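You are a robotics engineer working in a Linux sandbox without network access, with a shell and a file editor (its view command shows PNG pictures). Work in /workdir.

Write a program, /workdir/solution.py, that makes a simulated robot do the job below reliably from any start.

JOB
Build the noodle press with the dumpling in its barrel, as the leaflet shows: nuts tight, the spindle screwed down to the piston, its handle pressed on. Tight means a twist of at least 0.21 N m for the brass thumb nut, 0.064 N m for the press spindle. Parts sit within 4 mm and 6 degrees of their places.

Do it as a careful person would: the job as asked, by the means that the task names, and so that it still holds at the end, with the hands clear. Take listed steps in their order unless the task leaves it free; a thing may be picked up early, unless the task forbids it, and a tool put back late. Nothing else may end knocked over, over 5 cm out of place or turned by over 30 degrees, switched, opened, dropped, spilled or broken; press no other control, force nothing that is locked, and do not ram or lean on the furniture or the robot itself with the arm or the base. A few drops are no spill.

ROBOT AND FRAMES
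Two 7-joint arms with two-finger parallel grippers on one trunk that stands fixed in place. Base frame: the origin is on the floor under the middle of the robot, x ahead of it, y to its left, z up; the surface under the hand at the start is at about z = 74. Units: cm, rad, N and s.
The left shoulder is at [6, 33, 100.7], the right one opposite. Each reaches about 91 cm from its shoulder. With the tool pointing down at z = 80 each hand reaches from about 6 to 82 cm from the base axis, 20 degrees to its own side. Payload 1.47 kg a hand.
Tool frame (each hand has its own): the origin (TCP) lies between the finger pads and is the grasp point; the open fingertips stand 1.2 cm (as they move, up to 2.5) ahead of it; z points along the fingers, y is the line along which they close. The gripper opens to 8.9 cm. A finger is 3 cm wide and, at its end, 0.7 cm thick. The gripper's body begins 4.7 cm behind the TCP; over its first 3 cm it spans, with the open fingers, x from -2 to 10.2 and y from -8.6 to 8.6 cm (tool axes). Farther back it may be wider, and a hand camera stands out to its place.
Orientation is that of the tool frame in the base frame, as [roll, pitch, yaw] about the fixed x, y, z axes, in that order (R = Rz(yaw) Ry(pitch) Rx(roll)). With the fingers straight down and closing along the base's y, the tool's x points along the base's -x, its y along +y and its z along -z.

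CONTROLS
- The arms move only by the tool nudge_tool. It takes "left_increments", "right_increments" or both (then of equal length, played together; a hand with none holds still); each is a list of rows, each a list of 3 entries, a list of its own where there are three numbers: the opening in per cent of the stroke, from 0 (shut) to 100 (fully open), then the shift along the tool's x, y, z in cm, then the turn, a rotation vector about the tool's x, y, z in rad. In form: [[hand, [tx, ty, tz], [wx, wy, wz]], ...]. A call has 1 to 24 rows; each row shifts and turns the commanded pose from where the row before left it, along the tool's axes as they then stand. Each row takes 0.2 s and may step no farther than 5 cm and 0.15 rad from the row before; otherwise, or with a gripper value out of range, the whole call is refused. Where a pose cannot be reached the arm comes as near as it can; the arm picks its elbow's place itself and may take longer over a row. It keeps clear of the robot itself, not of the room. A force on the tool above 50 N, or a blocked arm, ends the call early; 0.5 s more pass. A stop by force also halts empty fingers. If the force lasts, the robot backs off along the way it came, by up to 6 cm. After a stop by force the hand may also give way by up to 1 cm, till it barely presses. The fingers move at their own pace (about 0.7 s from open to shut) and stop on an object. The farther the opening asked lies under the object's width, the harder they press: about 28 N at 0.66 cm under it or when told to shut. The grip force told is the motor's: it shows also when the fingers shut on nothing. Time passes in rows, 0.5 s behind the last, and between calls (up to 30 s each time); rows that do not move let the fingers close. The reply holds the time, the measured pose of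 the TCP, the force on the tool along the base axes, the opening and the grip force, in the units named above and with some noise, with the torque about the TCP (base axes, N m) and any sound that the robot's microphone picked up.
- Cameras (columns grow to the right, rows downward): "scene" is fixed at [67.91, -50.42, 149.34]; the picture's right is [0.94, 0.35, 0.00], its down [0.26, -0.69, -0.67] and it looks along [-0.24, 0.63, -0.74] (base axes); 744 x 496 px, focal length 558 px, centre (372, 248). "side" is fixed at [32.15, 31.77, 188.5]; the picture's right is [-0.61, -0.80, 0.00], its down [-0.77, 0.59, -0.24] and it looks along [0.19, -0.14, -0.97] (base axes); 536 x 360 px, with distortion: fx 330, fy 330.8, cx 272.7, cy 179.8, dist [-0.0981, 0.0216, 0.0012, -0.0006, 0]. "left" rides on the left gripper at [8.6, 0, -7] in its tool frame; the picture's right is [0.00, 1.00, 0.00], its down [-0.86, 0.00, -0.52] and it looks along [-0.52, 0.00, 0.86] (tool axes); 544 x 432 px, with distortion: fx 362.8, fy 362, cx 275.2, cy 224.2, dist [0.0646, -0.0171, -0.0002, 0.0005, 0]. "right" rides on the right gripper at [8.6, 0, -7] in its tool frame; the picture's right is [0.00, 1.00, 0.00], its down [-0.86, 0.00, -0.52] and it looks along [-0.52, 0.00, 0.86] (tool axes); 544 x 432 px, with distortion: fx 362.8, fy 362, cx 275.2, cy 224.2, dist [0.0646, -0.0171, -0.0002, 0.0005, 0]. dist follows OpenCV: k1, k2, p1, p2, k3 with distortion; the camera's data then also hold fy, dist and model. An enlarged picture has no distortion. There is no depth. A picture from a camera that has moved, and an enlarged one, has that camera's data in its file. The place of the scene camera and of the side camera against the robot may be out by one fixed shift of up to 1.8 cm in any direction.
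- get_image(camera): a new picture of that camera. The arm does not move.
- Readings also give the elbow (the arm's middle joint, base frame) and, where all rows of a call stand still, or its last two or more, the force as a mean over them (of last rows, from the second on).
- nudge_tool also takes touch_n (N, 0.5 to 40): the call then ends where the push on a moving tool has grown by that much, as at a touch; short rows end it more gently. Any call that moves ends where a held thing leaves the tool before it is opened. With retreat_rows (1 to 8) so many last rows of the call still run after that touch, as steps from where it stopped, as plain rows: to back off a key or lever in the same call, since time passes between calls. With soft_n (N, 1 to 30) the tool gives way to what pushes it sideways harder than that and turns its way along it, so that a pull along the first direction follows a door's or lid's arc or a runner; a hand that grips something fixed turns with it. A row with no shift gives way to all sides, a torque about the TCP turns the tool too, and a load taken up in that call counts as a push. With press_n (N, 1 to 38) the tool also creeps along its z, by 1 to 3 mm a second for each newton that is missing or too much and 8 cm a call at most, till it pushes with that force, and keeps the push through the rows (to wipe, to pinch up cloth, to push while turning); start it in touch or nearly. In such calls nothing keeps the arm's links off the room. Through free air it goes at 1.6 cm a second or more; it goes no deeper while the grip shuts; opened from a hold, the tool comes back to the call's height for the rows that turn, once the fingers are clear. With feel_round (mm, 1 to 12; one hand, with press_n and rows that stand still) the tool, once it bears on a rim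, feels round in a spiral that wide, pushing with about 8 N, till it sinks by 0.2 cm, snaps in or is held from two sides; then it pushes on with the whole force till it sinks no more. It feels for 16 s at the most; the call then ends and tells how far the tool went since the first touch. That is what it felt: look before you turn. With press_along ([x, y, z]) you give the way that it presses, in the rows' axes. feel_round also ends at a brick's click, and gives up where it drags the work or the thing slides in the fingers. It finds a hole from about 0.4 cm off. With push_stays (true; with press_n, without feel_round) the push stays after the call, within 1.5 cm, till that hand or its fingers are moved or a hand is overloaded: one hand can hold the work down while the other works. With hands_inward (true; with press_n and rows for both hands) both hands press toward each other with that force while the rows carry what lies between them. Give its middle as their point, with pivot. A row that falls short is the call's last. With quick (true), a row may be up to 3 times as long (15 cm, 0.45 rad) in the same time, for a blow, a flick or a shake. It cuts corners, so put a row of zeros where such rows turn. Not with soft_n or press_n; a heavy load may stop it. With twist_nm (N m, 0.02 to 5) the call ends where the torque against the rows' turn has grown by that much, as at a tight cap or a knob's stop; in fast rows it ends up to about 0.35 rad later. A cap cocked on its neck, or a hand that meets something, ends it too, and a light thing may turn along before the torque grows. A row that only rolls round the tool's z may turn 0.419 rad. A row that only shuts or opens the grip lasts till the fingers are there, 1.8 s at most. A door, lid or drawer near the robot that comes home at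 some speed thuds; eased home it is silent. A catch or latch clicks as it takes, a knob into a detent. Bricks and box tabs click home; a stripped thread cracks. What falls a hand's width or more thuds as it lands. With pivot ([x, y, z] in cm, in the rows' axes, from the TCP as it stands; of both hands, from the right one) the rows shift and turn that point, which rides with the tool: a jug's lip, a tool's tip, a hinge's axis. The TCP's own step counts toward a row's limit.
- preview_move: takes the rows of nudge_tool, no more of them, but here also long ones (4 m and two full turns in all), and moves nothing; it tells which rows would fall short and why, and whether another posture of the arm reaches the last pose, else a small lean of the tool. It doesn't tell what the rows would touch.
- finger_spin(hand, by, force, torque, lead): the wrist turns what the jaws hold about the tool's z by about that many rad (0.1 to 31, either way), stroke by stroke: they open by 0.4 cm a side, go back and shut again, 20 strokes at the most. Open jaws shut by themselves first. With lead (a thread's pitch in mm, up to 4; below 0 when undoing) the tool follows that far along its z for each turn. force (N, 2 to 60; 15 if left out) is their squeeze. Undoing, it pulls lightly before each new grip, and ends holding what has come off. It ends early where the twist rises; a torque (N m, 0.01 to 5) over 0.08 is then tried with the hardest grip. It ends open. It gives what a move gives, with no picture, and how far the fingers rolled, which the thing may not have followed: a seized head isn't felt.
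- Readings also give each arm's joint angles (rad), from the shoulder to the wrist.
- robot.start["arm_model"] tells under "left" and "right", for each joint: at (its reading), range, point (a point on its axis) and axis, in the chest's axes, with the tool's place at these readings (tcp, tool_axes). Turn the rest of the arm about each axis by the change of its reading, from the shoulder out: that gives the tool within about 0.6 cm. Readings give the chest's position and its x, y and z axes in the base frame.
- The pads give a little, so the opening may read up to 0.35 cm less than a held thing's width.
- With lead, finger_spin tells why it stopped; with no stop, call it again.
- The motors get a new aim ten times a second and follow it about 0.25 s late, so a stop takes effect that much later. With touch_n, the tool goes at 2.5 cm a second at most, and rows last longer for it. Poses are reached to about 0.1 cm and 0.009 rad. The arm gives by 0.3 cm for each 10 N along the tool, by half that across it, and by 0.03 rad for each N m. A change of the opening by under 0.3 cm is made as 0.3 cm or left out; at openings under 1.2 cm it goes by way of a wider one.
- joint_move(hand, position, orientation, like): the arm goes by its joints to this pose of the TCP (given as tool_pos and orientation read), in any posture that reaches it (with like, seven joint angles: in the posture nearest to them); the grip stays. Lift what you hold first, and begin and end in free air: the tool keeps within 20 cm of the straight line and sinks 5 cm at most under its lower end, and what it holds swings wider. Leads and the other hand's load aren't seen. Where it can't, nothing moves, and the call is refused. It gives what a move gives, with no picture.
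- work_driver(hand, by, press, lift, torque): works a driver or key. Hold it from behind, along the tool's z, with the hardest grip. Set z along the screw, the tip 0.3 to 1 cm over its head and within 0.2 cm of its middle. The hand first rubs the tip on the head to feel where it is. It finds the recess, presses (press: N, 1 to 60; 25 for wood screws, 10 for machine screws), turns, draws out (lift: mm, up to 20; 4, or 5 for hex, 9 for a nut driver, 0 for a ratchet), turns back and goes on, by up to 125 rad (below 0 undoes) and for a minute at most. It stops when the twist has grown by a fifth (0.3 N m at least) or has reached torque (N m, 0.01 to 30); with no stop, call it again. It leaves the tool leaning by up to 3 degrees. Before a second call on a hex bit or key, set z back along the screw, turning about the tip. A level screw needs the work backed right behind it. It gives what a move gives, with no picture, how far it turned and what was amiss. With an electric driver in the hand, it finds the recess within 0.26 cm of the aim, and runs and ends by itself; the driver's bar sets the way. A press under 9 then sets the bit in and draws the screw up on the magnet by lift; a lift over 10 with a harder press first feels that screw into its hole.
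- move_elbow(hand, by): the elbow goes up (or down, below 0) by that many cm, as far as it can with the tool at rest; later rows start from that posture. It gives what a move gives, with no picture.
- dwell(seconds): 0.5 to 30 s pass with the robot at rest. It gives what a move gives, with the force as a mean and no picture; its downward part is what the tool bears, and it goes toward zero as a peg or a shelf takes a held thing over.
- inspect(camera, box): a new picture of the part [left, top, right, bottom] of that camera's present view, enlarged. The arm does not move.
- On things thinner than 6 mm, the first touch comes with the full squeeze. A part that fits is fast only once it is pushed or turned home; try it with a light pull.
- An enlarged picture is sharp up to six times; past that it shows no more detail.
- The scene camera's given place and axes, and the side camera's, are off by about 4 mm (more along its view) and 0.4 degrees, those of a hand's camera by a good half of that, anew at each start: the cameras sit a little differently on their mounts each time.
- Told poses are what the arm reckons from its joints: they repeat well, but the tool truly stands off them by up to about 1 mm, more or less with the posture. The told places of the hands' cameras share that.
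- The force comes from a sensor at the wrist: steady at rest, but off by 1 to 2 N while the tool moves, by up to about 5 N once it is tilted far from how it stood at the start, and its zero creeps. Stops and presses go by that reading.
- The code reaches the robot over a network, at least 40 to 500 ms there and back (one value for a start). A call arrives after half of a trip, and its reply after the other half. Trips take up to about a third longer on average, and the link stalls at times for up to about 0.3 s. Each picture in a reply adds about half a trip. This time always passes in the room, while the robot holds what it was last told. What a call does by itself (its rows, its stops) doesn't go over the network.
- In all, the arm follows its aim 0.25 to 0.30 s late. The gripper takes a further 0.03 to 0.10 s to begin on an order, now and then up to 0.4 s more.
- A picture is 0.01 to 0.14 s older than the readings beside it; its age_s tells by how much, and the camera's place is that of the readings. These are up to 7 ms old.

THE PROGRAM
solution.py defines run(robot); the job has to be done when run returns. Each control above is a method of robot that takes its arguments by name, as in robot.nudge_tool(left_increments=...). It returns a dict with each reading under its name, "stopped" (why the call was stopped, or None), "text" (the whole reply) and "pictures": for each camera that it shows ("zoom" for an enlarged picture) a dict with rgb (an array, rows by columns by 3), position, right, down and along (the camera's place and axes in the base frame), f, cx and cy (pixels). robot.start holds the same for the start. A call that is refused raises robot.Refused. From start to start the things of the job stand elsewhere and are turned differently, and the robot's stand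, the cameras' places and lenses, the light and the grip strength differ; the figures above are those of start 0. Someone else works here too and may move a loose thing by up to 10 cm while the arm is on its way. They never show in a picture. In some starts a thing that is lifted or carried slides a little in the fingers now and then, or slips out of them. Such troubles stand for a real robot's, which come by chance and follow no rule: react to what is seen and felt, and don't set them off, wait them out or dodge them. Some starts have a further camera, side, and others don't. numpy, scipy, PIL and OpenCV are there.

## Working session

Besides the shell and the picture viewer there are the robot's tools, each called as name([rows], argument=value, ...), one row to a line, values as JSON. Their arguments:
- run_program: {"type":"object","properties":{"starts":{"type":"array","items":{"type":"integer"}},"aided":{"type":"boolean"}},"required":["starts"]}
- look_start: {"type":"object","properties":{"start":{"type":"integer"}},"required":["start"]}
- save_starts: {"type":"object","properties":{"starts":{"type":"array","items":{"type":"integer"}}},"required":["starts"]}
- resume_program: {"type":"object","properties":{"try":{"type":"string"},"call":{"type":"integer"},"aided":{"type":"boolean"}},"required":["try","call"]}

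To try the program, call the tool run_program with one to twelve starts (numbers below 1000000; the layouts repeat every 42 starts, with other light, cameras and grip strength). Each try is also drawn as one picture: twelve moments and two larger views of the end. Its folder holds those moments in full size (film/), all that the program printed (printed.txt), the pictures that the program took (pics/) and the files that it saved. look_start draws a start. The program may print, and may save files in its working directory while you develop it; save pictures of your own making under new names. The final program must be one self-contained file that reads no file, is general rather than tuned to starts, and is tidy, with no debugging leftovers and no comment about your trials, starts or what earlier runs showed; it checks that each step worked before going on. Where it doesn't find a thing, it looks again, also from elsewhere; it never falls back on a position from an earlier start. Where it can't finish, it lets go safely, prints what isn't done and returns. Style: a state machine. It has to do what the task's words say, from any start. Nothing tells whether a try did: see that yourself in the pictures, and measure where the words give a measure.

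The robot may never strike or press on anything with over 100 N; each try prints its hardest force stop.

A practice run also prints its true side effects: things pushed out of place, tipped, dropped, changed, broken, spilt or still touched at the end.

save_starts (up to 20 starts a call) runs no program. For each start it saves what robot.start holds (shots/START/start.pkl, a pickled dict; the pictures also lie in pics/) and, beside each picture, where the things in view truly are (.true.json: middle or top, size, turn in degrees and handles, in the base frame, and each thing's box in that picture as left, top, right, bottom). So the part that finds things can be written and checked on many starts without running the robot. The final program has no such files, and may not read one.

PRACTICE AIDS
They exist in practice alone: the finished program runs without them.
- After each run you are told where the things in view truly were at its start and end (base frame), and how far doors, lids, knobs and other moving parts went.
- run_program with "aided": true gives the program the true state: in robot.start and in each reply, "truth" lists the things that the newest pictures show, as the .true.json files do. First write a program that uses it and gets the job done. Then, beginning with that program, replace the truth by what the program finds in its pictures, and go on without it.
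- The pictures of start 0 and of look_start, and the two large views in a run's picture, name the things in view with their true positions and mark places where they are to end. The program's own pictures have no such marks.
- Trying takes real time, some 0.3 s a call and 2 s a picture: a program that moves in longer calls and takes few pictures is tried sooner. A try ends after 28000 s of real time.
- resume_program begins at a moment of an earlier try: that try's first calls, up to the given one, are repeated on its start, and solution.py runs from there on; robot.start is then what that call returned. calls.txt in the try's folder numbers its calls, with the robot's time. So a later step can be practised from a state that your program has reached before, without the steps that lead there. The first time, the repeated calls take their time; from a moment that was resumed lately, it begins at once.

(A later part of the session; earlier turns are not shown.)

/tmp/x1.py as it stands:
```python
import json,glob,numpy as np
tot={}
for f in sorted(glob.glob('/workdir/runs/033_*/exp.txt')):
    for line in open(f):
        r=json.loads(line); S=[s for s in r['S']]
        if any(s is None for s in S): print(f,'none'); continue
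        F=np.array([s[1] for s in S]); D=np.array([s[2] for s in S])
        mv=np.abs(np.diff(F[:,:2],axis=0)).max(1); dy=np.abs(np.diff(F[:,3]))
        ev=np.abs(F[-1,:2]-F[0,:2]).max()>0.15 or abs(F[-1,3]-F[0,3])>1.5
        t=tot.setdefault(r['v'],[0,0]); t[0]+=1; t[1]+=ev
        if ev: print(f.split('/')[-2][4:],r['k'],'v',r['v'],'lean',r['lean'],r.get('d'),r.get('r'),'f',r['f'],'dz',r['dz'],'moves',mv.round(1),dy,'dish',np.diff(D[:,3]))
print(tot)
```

```bash
cd /workdir && cat runs/044_start27/exp.txt | cut -c1-200; cat /tmp/x2.py | head -40; python3 /tmp/x2.py 2>&1 | tail -30; python3 /tmp/x1.py 2>&1 | tail -20
```

```text
start yaw 0.0 tip [0. 0. 0.] f [0.5, -0.4, 0.9] t [0.01, -0.09, 0.04] [[61.2, 15.0, 75.6, -90.0, 0], [68.4, 15.0, 85.5, -90.0, 0]]
0 -0.2 yaw 0.0 tip [-0.01  0.    0.  ] f [0.4, 0.1, 3.8] t [0.01, -0.06, 0.03] [[61.2, 15.0, 75.6, -90.0, 0], [68.4, 15.0, 85.5, -90.0, 0]]
0.02 -0.2 yaw 0.023 tip [ 0.06  0.01 -0.01] f [-0.1, -0.1, 5.3] t [0.06, 0.03, 0.04] [[61.2, 15.0, 75.6, -90.0, 0], [68.4, 15.0, 85.5, -89.0, 0]]
0.04 -0.2 yaw 0.034 tip [ 0.05 -0.02 -0.01] f [-0.4, 0.1, 7.4] t [0.11, -0.04, 0.02] [[61.2, 15.0, 75.6, -90.0, 0], [68.4, 15.0, 85.5, -88.0, 0]]
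0.06 -0.2 yaw 0.062 tip [ 0.06 -0.   -0.  ] f [-0.5, 1.1, 9.7] t [0.02, -0.02, -0.04] [[61.2, 15.0, 75.6, -90.0, 0], [68.4, 15.0, 85.5, -88.0, 0]]
0.08 -0.2 yaw 0.077 tip [ 0.11 -0.07 -0.01] f [-1.4, 1.3, 11.8] t [0.02, 0.0, -0.02] [[61.2, 15.0, 75.6, -90.0, 0], [68.4, 15.0, 85.5, -88.0, 0]]
0.1 -0.2 yaw 0.107 tip [ 0.17 -0.03 -0.02] f [-0.8, 0.6, 13.9] t [-0.09, 0.0, 0.01] [[61.2, 15.0, 75.6, -90.0, 0], [68.4, 15.0, 85.5, -88.0, 0]]
0.12 -0.2 yaw 0.117 tip [ 0.14 -0.03 -0.02] f [-0.9, 0.6, 16.1] t [-0.06, 0.01, 0.01] [[61.2, 15.0, 75.6, -90.0, 0], [68.4, 15.0, 85.5, -88.0, 0]]
0.1 -0.2 yaw 0.104 tip [ 0.1  -0.   -0.02] f [-0.8, 0.3, 18.3] t [-0.1, -0.08, 0.04] [[61.2, 15.0, 75.6, -90.0, 0], [68.4, 15.0, 85.5, -89.0, 0]]
0.08 -0.2 yaw 0.085 tip [ 0.09  0.03 -0.02] f [-1.8, 1.0, 20.7] t [0.02, 0.02, 0.08] [[61.2, 15.0, 75.6, -90.0, 0], [68.4, 15.0, 85.5, -89.0, 0]]
0.06 -0.2 yaw 0.06 tip [ 0.03  0.02 -0.04] f [-0.3, 0.9, 21.9] t [0.0, -0.06, 0.05] [[61.2, 15.0, 75.6, -90.0, 0], [68.4, 15.0, 85.4, -89.0, 0]]
0.04 -0.2 yaw 0.038 tip [ 0.09 -0.03 -0.04] f [-1.4, 1.0, 24.1] t [0.03, -0.05, 0.05] [[61.2, 15.0, 75.6, -90.0, 0], [68.4, 15.0, 85.4, -89.0, 0]]
0.02 -0.2 yaw 0.02 tip [ 0.1   0.04 -0.05] f [-0.7, 1.2, 24.8] t [-0.07, -0.06, 0.06] [[61.2, 15.0, 75.6, -90.0, 0], [68.4, 15.0, 85.5, -89.0, 0]]
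0 -0.2 yaw -0.003 tip [ 0.09 -0.01 -0.09] f [1.8, 0.2, 25.2] t [-0.05, -0.12, 0.04] [[61.2, 15.0, 75.6, -90.0, 0], [68.4, 15.0, 85.5, -89.0, 0]]
-0.02 -0.2 yaw -0.018 tip [ 0.02  0.04 -0.34] f [2.1, 0.6, 24.1] t [-0.04, -0.19, 0.03] [[61.2, 15.0, 75.6, -90.0, 0], [68.4, 15.0, 85.5, -89.0, 0]]
-0.04 -0.2 yaw -0.04 tip [-0.    0.04 -0.36] f [1.7, 1.0, 22.6] t [0.09, -0.17, 0.06] [[61.2, 15.0, 75.6, -90.0, 0], [68.4, 15.0, 85.5, -90.0, 0]]
-0.06 -0.2 yaw -0.059 tip [-0.03  0.03 -0.37] f [2.0, 0.7, 21.1] t [0.15, -0.23, 0.07] [[61.2, 15.0, 75.6, -90.0, 0], [68.4, 15.0, 85.5, -90.0, 0]]
-0.08 -0.2 yaw -0.083 tip [-0.02  0.01 -0.37] f [2.6, 0.7, 18.4] t [0.09, -0.27, 0.06] [[61.2, 15.0, 75.6, -90.0, 0], [68.3, 15.0, 85.5, -91.0, 1]]
-0.1 -0.2 yaw -0.096 tip [-0.07  0.03 -0.38] f [2.5, 1.2, 16.3] t [0.14, -0.33, 0.07] [[61.2, 15.0, 75.6, -90.0, 0], [68.3, 15.0, 85.5, -91.0, 0]]
-0.12 -0.2 yaw -0.117 tip [-0.07  0.06 -0.38] f [2.4, 1.0, 13.9] t [0.13, -0.32, 0.08] [[61.2, 15.0, 75.6, -90.0, 0], [68.3, 15.0, 85.5, -91.0, 0]]
-0.09 -0.2 yaw -0.096 tip [-0.08  0.06 -0.38] f [2.6, 1.6, 13.1] t [0.21, -0.34, 0.03] [[61.2, 15.0, 75.6, -90.0, 0], [68.3, 15.0, 85.5, -90.0, 0]]
-0.06 -0.2 yaw -0.059 tip [-0.05  0.02 -0.39] f [3.9, 1.2, 10.2] t [0.16, -0.37, -0.06] [[61.2, 15.0, 75.6, -90.0, 0], [68.3, 15.0, 85.5, -88.0, 0]]
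-0.03 -0.2 yaw -0.028 tip [-0.02  0.02 -0.39] f [2.6, 1.6, 8.8] t [0.2, -0.25, -0.02] [[61.2, 15.0, 75.6, -90.0, 0], [68.3, 15.0, 85.5, -88.0, 0]]
0 -0.2 yaw -0.01 tip [-0.05 -0.01 -0.39] f [3.6, 1.4, 5.5] t [0.17, -0.44, -0.02] [[61.2, 15.0, 75.6, -90.0, 0], [68.3, 15.0, 85.5, -88.0, 0]]
x 0.1 yaw 0.0 tip [-0.09 -0.03 -0.4 ] f [4.7, 0.5, -3.0] t [0.11, -0.63, -0.02] [[61.2, 15.0, 75.6, -90.0, 0], [68.3, 15.0, 85.5, -88.0, 1]]
x 0.2 yaw 0.001 tip [-0.12 -0.02  0.36] f [2.1, 1.1, -2.7] t [0.16, -0.38, 0.01] [[61.2, 15.0, 75.6, -90.0, 0], [68.4, 14.9, 86.2, -89.0, 1]]
x 0.3 yaw -0.001 tip [ 0.   -0.04  0.39] f [-0.2, 1.0, -1.0] t [0.17, -0.01, 0.03] [[61.2, 15.0, 75.6, -90.0, 0], [68.5, 15.0, 86.2, -89.0, 1]]
x 0.4 yaw -0.002 tip [ 0.28 -0.23  0.27] f [-1.8, -0.1, -1.2] t [0.07, 0.22, 0.02] [[61.2, 15.0, 75.6, -90.0, 0], [68.6, 14.9, 86.1, -89.0, 1]]
x 0.5 yaw -0.001 tip [ 0.36 -0.19  0.28] f [-3.7, -1.1, -1.0] t [-0.09, 0.5, 0.02] [[61.2, 15.0, 75.6, -90.0, 0], [68.7, 14.9, 86.1, -89.0, 2]]
x 0.3 yaw 0.006 tip [ 0.37 -0.15  0.34] f [-2.3, -2.1, -1.4] t [-0.29, 0.33, 0.02] [[61.2, 15.0, 75.6, -90.0, 0], [68.6, 14.9, 86.2, -89.0, 1]]
x 0.1 yaw -0.001 tip [ 0.26 -0.04  0.37] f [-1.2, -2.3, -1.3] t [-0.37, 0.17, 0.0] [[61.2, 15.0, 75.6, -90.0, 0], [68.5, 15.0, 86.2, -90.0, 1]]
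x 0 yaw -0.001 tip [0.12 0.19 0.25] f [-0.6, -1.8, -0.3] t [-0.29, 0.17, -0.02] [[61.2, 15.0, 75.6, -90.0, 0], [68.4, 15.1, 86.1, -90.0, 0]]
x -0.1 yaw -0.001 tip [0.04 0.26 0.26] f [-0.2, -0.7, -1.6] t [-0.13, 0.03, 0.01] [[61.2, 15.0, 75.6, -90.0, 0], [68.4, 15.1, 86.1, -90.0, 0]]
x -0.2 yaw 0.001 tip [-0.14  0.17  0.39] f [1.7, 0.8, -0.7] t [0.08, -0.26, 0.01] [[61.2, 15.0, 75.6, -90.0, 0], [68.3, 15.0, 86.2, -90.0, 1]]
x -0.3 yaw 0.003 tip [-0.17  0.1   0.22] f [3.2, 1.3, -2.2] t [0.23, -0.52, 0.04] [[61.2, 15.0, 75.6, -90.0, 0], [68.2, 15.1, 86.1, -90.0, 1]]
x -0.4 yaw 0.002 tip [-0.19  0.1   0.22] f [3.5, 1.6, -2.2] t [0.25, -0.54, 0.03] [[61.2, 15.0, 75.6, -90.0, 0], [68.2, 15.0, 86.1, -90.0, 1]]
x -0.5 yaw -0.001 tip [-0.31  0.09  0.45] f [6.3, 1.5, -3.4] t [0.28, -0.96, 0.03] [[61.2, 15.0, 75.6, -90.0, 0], [68.1, 15.0, 86.3, -90.0, 2]]
import json,glob,numpy as np
tot={}; rows=[]
for f in sorted(glob.glob('/workdir/runs/034_*/exp.txt')):
    for line in open(f):
        r=json.loads(line); S=[s for s in r['S']]
        if any(s is None or len(s)<4 for s in S): continue
        F=np.array([s[1] for s in S]); D=np.array([s[2] for s in S]); Lg=np.array([s[3] for s in S])
        mv=np.hypot(*(F[-1,:2]-F[0,:2])); bad=Lg[-1,4]>3 or Lg[-1,2]>85.7
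        ev=mv>0.2 or abs(F[-1,3]-F[0,3])>1.5 or bad
        key=(r['v'],r.get('stop')) if r['k'] else ('first',)
        t=tot.setdefault(key,[0,0,0,0]); t[0]+=1; t[1]+=int(ev); t[2]+=int(mv>1); t[3]+=int(bad)
        rows.append((key,ev,r))
        if ev: print(f.split('/')[-2][9:],r['k'],key,'L',r['lean'],r.get('r'),'f',r['f'],'dz',r.get('dz'),f'mv {mv:.1f}', 'BAD' if bad else '',Lg[0,[2,4]],Lg[-1,[2,4]])
print(tot)
20 31 (3, True) L 0 [-0.1, 0.5, -2.6] f [-0.2, 0.6, 0.5] dz 0.0 mv 0.3  [85.5  1. ] [85.4  0. ]
20 35 (3, True) L 0 [0.1, 0.4, 1.0] f [-0.8, 0.3, 0.5] dz 0.02 mv 0.4  [85.5  1. ] [85.4  0. ]
20 52 (0, True) L 0 [0.1, 0.6, 1.2] f [-0.4, 0.8, 0.4] dz 0.0 mv 1.2  [85.5  1. ] [85.4  0. ]
20 54 (2, None) L 0 [0.2, -0.3, 1.1] f [-0.6, 0.1, -1.0] dz 0.32 mv 0.9  [85.8  1. ] [85.4  0. ]
21 20 (0, True) L 15 [-0.7, -0.1, 0.8] f [-0.1, 0.1, 1.1] dz 0.02 mv 1.7  [85.5  1. ] [85.5  0. ]
21 30 (2, None) L 15 [0.2, 0.3, -0.5] f [-0.6, 0.5, -0.9] dz 0.36 mv 0.7  [85.8  1. ] [85.5  0. ]
21 68 (0, True) L 15 [0.3, 0.3, -0.9] f [-0.3, 0.8, 0.9] dz -0.01 mv 0.3  [85.5  0. ] [85.4  0. ]
22 11 (3, True) L 15 [0.3, 0.2, 3.2] f [0.8, 0.0, -0.5] dz -0.01 mv 1.1  [85.5  1. ] [85.4  0. ]
22 47 (3, True) L 15 [-0.1, 0.3, 3.3] f [0.9, -0.2, 0.1] dz 0.01 mv 0.7 BAD [85.5  1. ] [86.5  8. ]
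23 7 (3, True) L 15 [0.2, -0.6, 0.1] f [0.8, 0.2, 0.1] dz 0.01 mv 0.2  [85.5  1. ] [85.4  0. ]
23 25 (1, None) L 15 [-0.1, 0.2, 1.3] f [0.2, -0.2, -2.2] dz 0.16 mv 1.1  [85.6  1. ] [85.5  0. ]
23 30 (2, None) L 15 [0.1, 0.1, 0.8] f [0.9, 0.4, -2.2] dz 0.37 mv 1.5  [85.8  0. ] [85.5  0. ]
23 65 (1, None) L 15 [0.1, 0.1, -1.4] f [1.1, -0.5, -3.2] dz 0.14 mv 0.5  [85.6  0. ] [85.4  0. ]
24 0 ('first',) L 15 None f [-2.0, 0.0, 10.7] dz None mv 1.0  [85.5  2. ] [85.5  0. ]
24 23 (3, True) L 15 [-0.3, 0.5, 1.4] f [0.4, -0.8, 0.0] dz 0.01 mv 0.5  [85.5  1. ] [85.4  0. ]
24 29 (1, None) L 15 [-0.4, -0.1, 1.8] f [-0.1, -0.9, -2.0] dz 0.02 mv 0.2  [85.5  1. ] [85.4  0. ]
24 50 (2, None) L 15 [0.6, -0.1, 1.3] f [0.1, -0.6, -2.0] dz 0.31 mv 0.3  [85.8  1. ] [85.4  0. ]
24 70 (2, None) L 15 [0.3, 0.2, -0.2] f [-0.4, 0.1, -2.1] dz 0.3 mv 0.5 BAD [85.7  1. ] [86.4 15. ]
26 11 (3, True) L 0 [0.1, 0.7, -0.0] f [-0.5, 0.7, 0.4] dz 0.02 mv 0.2  [85.5  2. ] [85.4  0. ]
26 34 (2, None) L 0 [0.0, 0.4, 0.3] f [-0.7, 0.3, -1.3] dz 0.37 mv 1.0  [85.8  0. ] [85.4  0. ]
26 39 (3, True) L 0 [0.3, 0.1, -1.1] f [-0.5, 0.9, 0.5] dz 0.01 mv 1.3  [85.5  1. ] [85.4  0. ]
26 48 (0, True) L 0 [0.3, -0.3, 1.6] f [0.4, -0.1, 0.3] dz 0.0 mv 0.3  [85.5  0. ] [85.4  0. ]
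26 50 (2, None) L 0 [-0.7, -0.0, -0.8] f [-0.2, -0.4, -1.0] dz 0.42 mv 0.5  [85.9  1. ] [85.4  0. ]
26 62 (2, None) L 0 [-0.2, -0.3, 1.7] f [-0.1, 0.3, -1.1] dz 0.45 mv 0.3  [85.9  0. ] [85.4  0. ]
26 77 (1, None) L 0 [0.4, -0.2, 0.5] f [0.0, -0.1, -1.9] dz 0.02 mv 1.9  [85.5  1. ] [85.4  0. ]
7 6 (2, None) L 0 [-0.1, -0.1, 0.4] f [0.1, 0.5, -1.3] dz 0.43 mv 0.6  [85.9  0. ] [85.4  0. ]
7 56 (0, True) L 0 [0.3, 0.4, -1.1] f [0.3, -0.5, 0.3] dz -0.01 mv 0.3  [85.5  1. ] [85.4  0. ]
7 61 (1, None) L 0 [0.3, 0.2, 1.5] f [-0.1, -0.3, -1.6] dz 0.13 mv 0.9  [85.6  1. ] [85.4  0. ]
7 64 (0, True) L 0 [-0.2, 0.2, -0.1] f [0.3, -0.5, -0.1] dz -0.07 mv 0.2  [85.5  0. ] [85.4  0. ]
{('first',): [12, 1, 1, 0], (1, None): [202, 8, 3, 0], (2, None): [202, 15, 2, 2], (3, True): [199, 11, 2, 2], (0, True): [198, 8, 3, 0], (3, False): [1, 0, 0, 0]}
start11 28 v 0 lean 15 [0.06, -0.04, 0.0] [0.0, -0.0, -0.4] f [-1.6, -0.1, 8.7] dz 0.02 moves [0.3 0.  0. ] [1. 0. 0.] dish [0. 0. 0.]
start13 3 v 3 lean 15 [0.0, 0.01, 0.0] [0.1, -0.0, 1.3] f [-1.7, 0.2, 9.7] dz 0.03 moves [0.2 0.  0.  0. ] [0. 0. 0. 0.] dish [0. 0. 0. 0.]
start13 10 v 2 lean 15 [0.01, 0.04, 0.0] [0.1, -0.1, 0.8] f [-2.0, -1.1, 6.1] dz 0.01 moves [0.5 0.3 0.  0. ] [0. 4. 0. 0.] dish [ 2. -5.  0.  0.]
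start2 3 v 3 lean 30 [0.03, 0.01, 0.0] [-0.0, 0.3, 0.8] f [-2.7, 1.0, 11.4] dz -0.01 moves [0.  6.8 0.  0. ] [ 0. 85.  0.  0.] dish [  0. -42.   0.   0.]
start3 38 v 2 lean 15 [-0.02, -0.0, 0.0] [0.3, -0.4, -0.2] f [-0.9, 0.0, 5.7] dz -0.01 moves [0.7 0.  0. ] [3. 0. 0.] dish [-4.  0.  0.]
start5 1 v 1 lean 0 [0.03, -0.04, 0.0] [0.0, 0.1, -0.9] f [-0.2, 0.0, 0.2] dz 0.05 moves [0.6 0.6 0. ] [0. 1. 0.] dish [-2. -1.  0.]
start5 22 v 2 lean 0 [0.03, -0.01, 0.0] [-0.4, -0.0, -0.4] f [-1.3, 0.1, 7.5] dz 0.06 moves [0.6 0.1 0. ] [0. 0. 0.] dish [6. 1. 0.]
start5 40 v 0 lean 0 [0.01, -0.07, 0.0] [-0.3, -0.1, 0.0] f [-1.7, -0.2, 9.1] dz 0.0 moves [0.2 0.  0. ] [0. 0. 0.] dish [1. 0. 0.]
start6 30 v 2 lean 15 [-0.03, 0.04, 0.0] [-0.3, -0.1, -0.2] f [0.6, -0.9, 7.4] dz 0.0 moves [0.3 0.  0. ] [2. 0. 0.] dish [3. 0. 0.]
start6 32 v 0 lean 15 [-0.02, 0.05, 0.0] [-0.0, -0.0, 1.3] f [-0.6, -1.6, 8.5] dz -0.02 moves [0.5 1.7 0.  0.  0. ] [2. 9. 0. 0. 0.] dish [-4.  7.  0.  0.  0.]
start6 38 v 2 lean 15 [-0.04, 0.08, 0.0] [-0.1, -0.2, 1.2] f [0.7, -0.6, 7.4] dz 0.02 moves [0.1 0.2 0.  0.  0. ] [0. 0. 0. 0. 0.] dish [0. 1. 0. 0. 0.]
start7 8 v 0 lean 0 [0.0, -0.02, 0.0] [0.2, 0.1, 0.5] f [-1.4, 0.9, 9.7] dz 0.01 moves [0.4 0.8 0.  0. ] [0. 2. 0. 0.] dish [-2.  5.  0.  0.]
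start7 11 v 3 lean 0 [-0.05, -0.01, 0.0] [0.1, -0.1, 0.8] f [-0.8, 0.1, 9.4] dz 0.01 moves [0.2 0.  0.  0. ] [0. 0. 0. 0.] dish [0. 0. 0. 0.]
start7 24 v 0 lean 0 [-0.0, -0.06, 0.0] [-0.0, 0.1, 0.3] f [-1.3, -0.3, 9.0] dz 0.02 moves [0.2 0.  0. ] [1. 0. 0.] dish [-1.  0.  0.]
start7 30 v 2 lean 0 [0.01, 0.07, 0.0] [0.0, -0.1, 0.3] f [-0.8, 0.1, 8.6] dz 0.03 moves [0.2 0.  0. ] [1. 0. 0.] dish [1. 0. 0.]
start8 16 v 0 lean 15 [0.02, 0.04, 0.0] [0.2, -0.1, 0.1] f [-1.8, -0.3, 9.0] dz -0.02 moves [0.5 0.4 0.  0. ] [2. 2. 0. 0.] dish [3. 2. 0. 0.]
start9 10 v 2 lean 0 [-0.05, 0.05, 0.0] [0.4, -0.2, -0.5] f [-2.1, -0.4, 8.5] dz 0.0 moves [0.6 0.  0. ] [0. 0. 0.] dish [2. 0. 0.]
start9 28 v 0 lean 0 [0.08, -0.03, 0.0] [0.4, 0.2, -0.7] f [-4.2, 0.2, 12.5] dz 0.04 moves [0.5 0.  0.  0. ] [4. 0. 0. 0.] dish [-2.  0.  0.  0.]
start9 32 v 0 lean 0 [-0.02, -0.02, 0.0] [0.2, -0.3, 0.6] f [-3.5, 0.8, 12.0] dz -0.02 moves [0.4 0.  0. ] [3. 0. 0.] dish [0. 0. 0.]
{0: [121, np.int64(11)], 1: [121, np.int64(2)], 2: [111, np.int64(10)], 3: [110, np.int64(3)]}
```

```bash
cd /workdir && ls && wc -l src/*.py solution.py && ls runs 2>/dev/null | tail -5
```

```text
dev
pics
runs
shots
solution.py
src
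start0
tools
v
   204 src/a_geometry.py
   143 src/b_parts.py
   431 src/c_vision.py
   170 src/d_arm.py
   295 src/e_plan.py
   592 src/f_job.py
  1939 solution.py
  3774 total
052_start107
052_start96
052_start97
052_start98
052_start99
```

```bash
cd /workdir && cat src/a_geometry.py src/b_parts.py
```

```text
"""Builds the noodle press from the parts on the two trays, in the leaflet's order.

Parts are found by fitting their drawn shapes to the edges in the hand cameras' pictures.
Lengths are in cm, angles in rad, forces in N and twists in N m.
"""
import contextlib
import copy
import enum
import functools
import itertools
import math
import operator
import re
from dataclasses import dataclass, replace

import cv2
import numpy as np
from scipy.spatial.transform import Rotation

# ---------------------------------------------------------------------------- geometry

UP = np.array([0.0, 0.0, 1.0])
THIRD = 2 * math.pi / 3
rad = math.radians
norm = np.linalg.norm
first = operator.itemgetter(0)


def rot(vector):
    return Rotation.from_rotvec(vector).as_matrix()


def rotvec(matrix):
    return Rotation.from_matrix(matrix).as_rotvec()


def wrap(angle, period=2 * math.pi):
    return (angle + period / 2) % period - period / 2


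def polar(radius, angle, z=0.0):
    return np.array([radius * math.cos(angle), radius * math.sin(angle), z])


def heading(vector):
    return math.atan2(vector[1], vector[0])


class Pose:
    """A place p and a turn R; `a @ b` chains two poses and `a(points)` maps points."""

    def __init__(self, p=(0, 0, 0), R=None):
        self.p = np.array(p, float)
        self.R = np.eye(3) if R is None else R

    def __matmul__(self, other):
        return Pose(self.p + self.R @ other.p, self.R @ other.R)

    def __call__(self, points):
        return np.asarray(points) @ self.R.T + self.p

    def __add__(self, shift):
        return Pose(self.p + shift, self.R)

    def local(self, points):
        return (np.asarray(points) - self.p) @ self.R

    def inverse(self):
        return Pose(-self.R.T @ self.p, self.R.T)

    @property
    def yaw(self):
        return math.atan2(self.R[1, 0] - self.R[0, 1], self.R[0, 0] + self.R[1, 1])

    @property
    def tilt(self):
        return math.acos(min(1.0, max(-1.0, self.R[2, 2])))


def upright(p=(0, 0, 0), yaw=0.0):
    return Pose(p, rot(yaw * UP))


def tool_axes(facing, lean=0.0, roll=0.0):
    """Fingers down, the camera on the side `facing`, then leant that way and rolled sideways."""
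    return rot(facing * UP) @ rot([roll, 0, 0]) @ rot([0, -lean, 0]) @ np.diag([1.0, -1, -1])


class Prism:
    """A convex polygon, grown by a radius that changes with height: (z, radius) pairs."""

    def __init__(self, profile, corners=((0, 0),), pose=None, hole=False):
        self.z, self.r = np.array(profile, float).T
        self.corners = np.array(corners, float)[:, :2]
        self.pose = pose or Pose()
        self.hole = hole

    def distance(self, points):
        """Roughly the distance of points from the surface, below zero inside."""
        points = self.pose.local(points)
        x, y, z = points[..., 0], points[..., 1], points[..., 2]
        if len(self.corners) == 1:
            across = np.hypot(x - self.corners[0, 0], y - self.corners[0, 1])
        else:
            across, inside = np.inf, len(self.corners) > 2
            for a, b in zip(self.corners, np.roll(self.corners, -1, 0)):
                (ex, ey), dx, dy = b - a, x - a[0], y - a[1]
                t = np.clip((dx * ex + dy * ey) / (ex * ex + ey * ey), 0, 1)
                across = np.minimum(across, np.hypot(dx - t * ex, dy - t * ey))
                inside = inside & (ex * dy > ey * dx)
            across = np.where(inside, -across, across)
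        ends = np.maximum(self.z[0] - z, z - self.z[-1]) - (0.1 if self.hole else 0)
        return np.maximum(across - np.interp(z, self.z, self.r), ends)

    def ring(self, z, radius, spacing):
        """Points round the prism at one height, and the tangents there."""
        def middles(length, least=0):
            count = max(least, round(length / spacing))
            return (np.arange(count) + 0.5) / max(count, 1)

        points, angles = [], []
        after = np.roll(self.corners, -1, 0)
        bend = 2 * math.pi / len(self.corners)
        for a, b in zip(self.corners, after):
            normal = heading(b - a) - math.pi / 2
            run = middles(norm(b - a), 2 if norm(b - a) else 0)
            arc = middles(radius * bend, round(bend * 1.3) if radius else 0)
            points += [a + run[:, None] * (b - a), np.tile(b, (len(arc), 1))]
            angles += [np.full(len(run), normal), normal + bend * arc]
        angles = np.concatenate(angles)
        cos, sin, zero = np.cos(angles), np.sin(angles), np.zeros(len(angles))
        points = np.c_[np.concatenate(points) + radius * np.c_[cos, sin], zero + z]
        return self.pose(points), np.c_[-sin, cos, zero] @ self.pose.R.T

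    def flanks(self, eye, spacing):
        """Points on the outline of a round prism's side as seen from eye, and the tangents."""
        eye = self.pose.local(eye) - [*self.corners[0], 0]
        for z0, z1, r0, r1 in zip(self.z, self.z[1:], self.r, self.r[1:]):
            if len(self.corners) > 1 or self.hole or z1 - z0 < spacing / 2:
                continue
            slope = (r1 - r0) / (z1 - z0)
            cosine = (r0 + slope * (eye[2] - z0)) / (norm(eye[:2]) + 1e-9)
            count = round((z1 - z0) / spacing + 0.5)
            t = ((np.arange(count) + 0.5) / count)[:, None]
            for side in (-1, 1) if abs(cosine) < 1 else ():
                angle = heading(eye) + side * math.acos(cosine)
                a, b = polar(r0, angle, z0), polar(r1, angle, z1)
                points = a + t * (b - a) + [*self.corners[0], 0]
                yield self.pose(points), np.tile(self.pose.R @ (b - a) / norm(b - a), (count, 1))


class Shape:
    """Prisms less the holes in them.

    It looks the same after a turn by period (0: after any turn). Of a smooth shape only the
    outline shows as an edge.
    """

    def __init__(self, *prisms, period=0.0, smooth=False):
        self.prisms, self.period, self.smooth = prisms, period, smooth
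        skin, rings = [], []
        for prism in prisms:
            levels = np.union1d(prism.z[[0, -1]], np.arange(prism.z[0], prism.z[-1], 0.8))
            skin += [prism.ring(z, np.interp(z, prism.z, prism.r), 0.8)[0] for z in levels]
            for z, radius in zip(prism.z, prism.r):
                points, tangents = prism.ring(z, radius, 0.2 + 0.04 * (radius + np.ptp(prism.corners)))
                solids = [other for other in prisms if other is not prism and not (other.hole or prism.hole)]
                free = np.ones(len(points), bool)
                for other in solids:
                    free &= other.distance(points + (0.01 if z < prism.z[-1] else -0.01) * UP) > 0
                rings.append((points[free], tangents[free]))
        self.skin, self.rings = np.concatenate(skin), rings
        self.height = self.skin[:, 2].max()
        self.radius = norm(self.skin[:, :2], axis=1).max()
        self.middle = self.height / 2 * UP

    def distance(self, points):
        distance = np.inf
        for prism in self.prisms:
            own = prism.distance(points)
            distance = np.maximum(distance, -own) if prism.hole else np.minimum(distance, own)
        return distance

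    def resting(self, tilt):
        """The pose in which the shape lies on the floor over the origin, tipped that far about its y axis."""
        R = rot([0, tilt, 0])
        return Pose([-(R @ self.middle)[0], 0, -(self.skin @ R[2]).min()], R)

    def hides(self, points, eye, through=False):
        """Which points the shape hides from eye (with through: also which it stands behind)."""
        rays = eye - points
        rays /= norm(rays, axis=1, keepdims=True)
        steps = np.r_[0.06:0.7:0.12, 0.8:4:0.25, 4:max(self.height, self.radius) + 4:0.5]
        steps = np.r_[steps, -steps[:16]] if through else steps
        return self.distance(points[:, None] + steps[:, None] * rays[:, None]).min(1) < -0.012

    def edges(self, eye):
        """Points on the edges that show from eye, and their tangents, in the shape's frame."""
        found = self.rings + [flank for prism in self.prisms for flank in prism.flanks(eye, 0.4)]
        points, tangents = (np.concatenate(each) for each in zip(*found))
        rays = eye - points
        seen = np.abs((rays * tangents).sum(1)) < 0.9 * norm(rays, axis=1) + (np.abs(tangents[:, 2]) > 0.9) * 99
        seen &= (np.abs(self.distance(points)) < 0.03) & ~self.hides(points, eye, self.smooth)
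        return points[seen], tangents[seen]


# ------------------------------------------------------------------------------- parts

TABLE = 74.0        # height of the table's top
TRAY = 74.4         # height of the trays' floors
RIM = 75.4          # height of the trays' rims
LEG_CIRCLE = 7.2    # from the press's axis to its legs
DISH_WALL = 0.64    # how far from its axis the fingers lie on the dish's wall
CORNERS = [polar(LEG_CIRCLE, k * THIRD) for k in range(3)]


def tube(radius, z0, z1, **rest):
    return Prism([(z0, radius), (z1, radius)], **rest)


def square(side):
    return [polar(side / math.sqrt(2), (k + 0.5) * math.pi / 2) for k in range(4)]


SHAPES = {
    "foot": Shape(
        Prism([(0, 9.8), (1.0, 9.8), (1.4, 9.3)]), tube(4.8, 1.4, 1.7), tube(4.42, 1.6, 1.7, hole=True),
        *[tube(1.4, 1.4, 3.2, corners=[c]) for c in CORNERS],
        *[tube(0, 0.5, 3.2, corners=square(1.02), pose=upright(c, heading(c)), hole=True) for c in CORNERS],
        period=THIRD),
    "dish": Shape(Prism([(0, 4.2), (1.7, 5.2)]), Prism([(0.25, 4.0), (1.7, 5.05)], hole=True)),
    "leg": Shape(
        tube(0, 0, 1.7, corners=square(1.0)), tube(0.83, 1.7, 7.68), Prism([(7.68, 0.39), (19.9, 0.39)])),
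    "plate": Shape(
        tube(1.6, 0, 0.8, corners=CORNERS), tube(3.07, 0, 0.8, hole=True),
        *[tube(0.44, 0, 0.8, corners=[c], hole=True) for c in CORNERS], period=THIRD),
    "cup": Shape(tube(3.01, 0, 2.38), tube(3.49, 0.8, 1.0), tube(2.74, 0.42, 2.38, hole=True)),
    "barrel": Shape(tube(2.68, 0, 6.18), tube(2.39, 0, 6.18, hole=True)),
    "dumpling": Shape(
        Prism([(0, 1.3), (0.1, 1.7), (0.4, 2.0), (0.8, 2.1), (2.6, 2.1), (3.0, 2.0), (3.3, 1.7), (3.4, 1.3)]),
        smooth=True),
    "piston": Shape(tube(2.3, 0, 1.2), tube(0.79, 1.2, 5.15)),
    "sleeve": Shape(tube(0.79, 0, 9.48), tube(0.44, 0, 9.48, hole=True)),
    "yoke": Shape(
        *[tube(1.25, 0, 0.8, corners=[(0, 0, 0), c]) for c in CORNERS], tube(1.68, 0, 1.95),
        tube(0.7, 0, 1.95, hole=True), *[tube(0.44, 0, 0.8, corners=[c], hole=True) for c in CORNERS],
        period=THIRD),
    "nut": Shape(tube(0.75, 0, 0.42), tube(1.35, 0.42, 1.38), tube(0.44, 0, 1.38, hole=True)),
    "spindle": Shape(tube(0.65, 0, 6.05), tube(1.46, 6.05, 7.25), tube(0.49, 7.25, 8.5)),
    "handle": Shape(
        tube(1.08, 0, 2.47),
        *[tube(radius, start, end, pose=Pose(1.75 * UP, rot([side * math.pi / 2, 0, 0])))
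          for side in (-1, 1) for radius, start, end in ((0.37, 0.5, 3.1), (0.78, 3.0, 7.5))],
        period=math.pi),
    "holder": Shape(tube(1.3, 0, 2.0)),
    "pin": Shape(tube(0.4, 0, 2.0)),
}
STANDS = {"leg": "holder", "spindle": "holder", "sleeve": "pin"}    # what keeps the slim parts upright on the tray


@dataclass(eq=False)
class Body:
    """A part and where it is believed to be."""
    kind: str
    pose: Pose

    @property
    def shape(self):
        return SHAPES[self.kind]

    @property
    def middle(self):
        return self.pose(self.shape.middle)

    @property
    def top(self):
        return self.pose(self.shape.height * UP)

    @property
    def skin(self):
        return self.pose(self.shape.skin)

    @property
    def is_toppled(self):
        return self.pose.tilt > 0.8


@dataclass
class Thread:
    home: float     # height of the part's underside above the table when it is tight
    pitch: float
    tight: float    # the least twist that it has to take


@dataclass
class Step:
    """One picture of the leaflet."""
    kind: str
    guide: str              # the part that it goes on or in
    seat: float             # height of its underside above the table where it is let go
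    entry: float            # how far it slides along its guide on the way there
    width: float            # between the pads
    opening: float          # of the fingers as they come and go
    tips: float             # height of the lowest fingertip above its underside
    leans: tuple = (0,)     # of the hand that holds it, in degrees
    pushes: tuple = (8, 8)  # the forces that seat it, tried in turn; none: it is left to slide in
    squeeze: float = 0.0    # the opening asked as the fingers close
    count: int = 1
    thread: Thread = None
    probes: tuple = ()      # flat spots beside its place, on which its lower end can be felt
    falls: tuple = ()       # the tilts, in degrees, at which it may lie after a fall

    @property
    def overlap(self):
        """How far the fingers reach down the part, and so how far it can slide in them."""
        return SHAPES[self.kind].height - self.tips

    @property
    def back(self):
        """How far along its axis the hand comes in on the part."""
        return self.overlap + 2.5

    @property
    def sag(self):
        """The extra room that is kept under a slim part, which may have slid unseen."""
        return 2.0 if self.kind in STANDS else 0.0


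LEAFLET = [
    Step("dish", "foot", 1.4, 0.6, 0.5, 1.6, 1.06, (1, -1), pushes=(4, 4)),
    Step("leg", "foot", 1.5, 1.7, 0.8, 5.5, 13.7, (0, 15, 30, 40), pushes=(4, 4, 14), count=3,
         probes=((0, 3, -0.1), (0, -3, -0.1))),
    Step("plate", "leg", 9.2, 12.2, 2.54, 3.5, 0.15),
    Step("cup", "plate", 9.2, 0.8, 6.04, 7.8, 1.15, (0, 15, -15), falls=(109, 180)),
    Step("barrel", "cup", 9.6, 2.0, 5.35, 7.3, 3.2, (0, 15, -15, 30)),
    Step("dumpling", "barrel", 14.2, 1.6, 4.2, 5.8, 1.8, (0, 15, -15, 30), pushes=(), squeeze=3.72,
         falls=(90,)),
    Step("piston", "barrel", 13.0, 2.8, 1.6, 3.5, 3.1, (0, 15, -15, 25), pushes=(3, 3), falls=(111,)),
    Step("sleeve", "leg", 10.0, 11.4, 1.58, 3.5, 6.0, (0, 15, 30, 40), count=3),
    Step("yoke", "leg", 19.5, 1.9, 3.38, 5.0, 0.95, (0, 8, -8)),
    Step("nut", "leg", 21.04, 0.4, 2.77, 4.4, 0.3, (0, 10, -10, 20), pushes=(4, 4), count=3,
         thread=Thread(20.3, 0.125, 0.21), falls=(90, 180)),
    Step("spindle", "yoke", 20.35, 1.15, 2.89, 4.6, 5.0, (0, 15, 30, 40), pushes=(4, 4),
         thread=Thread(18.2, 0.35, 0.064), probes=[polar(3.2, k * THIRD, -0.05) for k in range(3)]),
    Step("handle", "spindle", 25.5, 1.2, 2.2, 4.0, 0.9, (0, 10, -10, 20, -20), pushes=(19, 19)),
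]
STEPS = {step.kind: step for step in LEAFLET}
```

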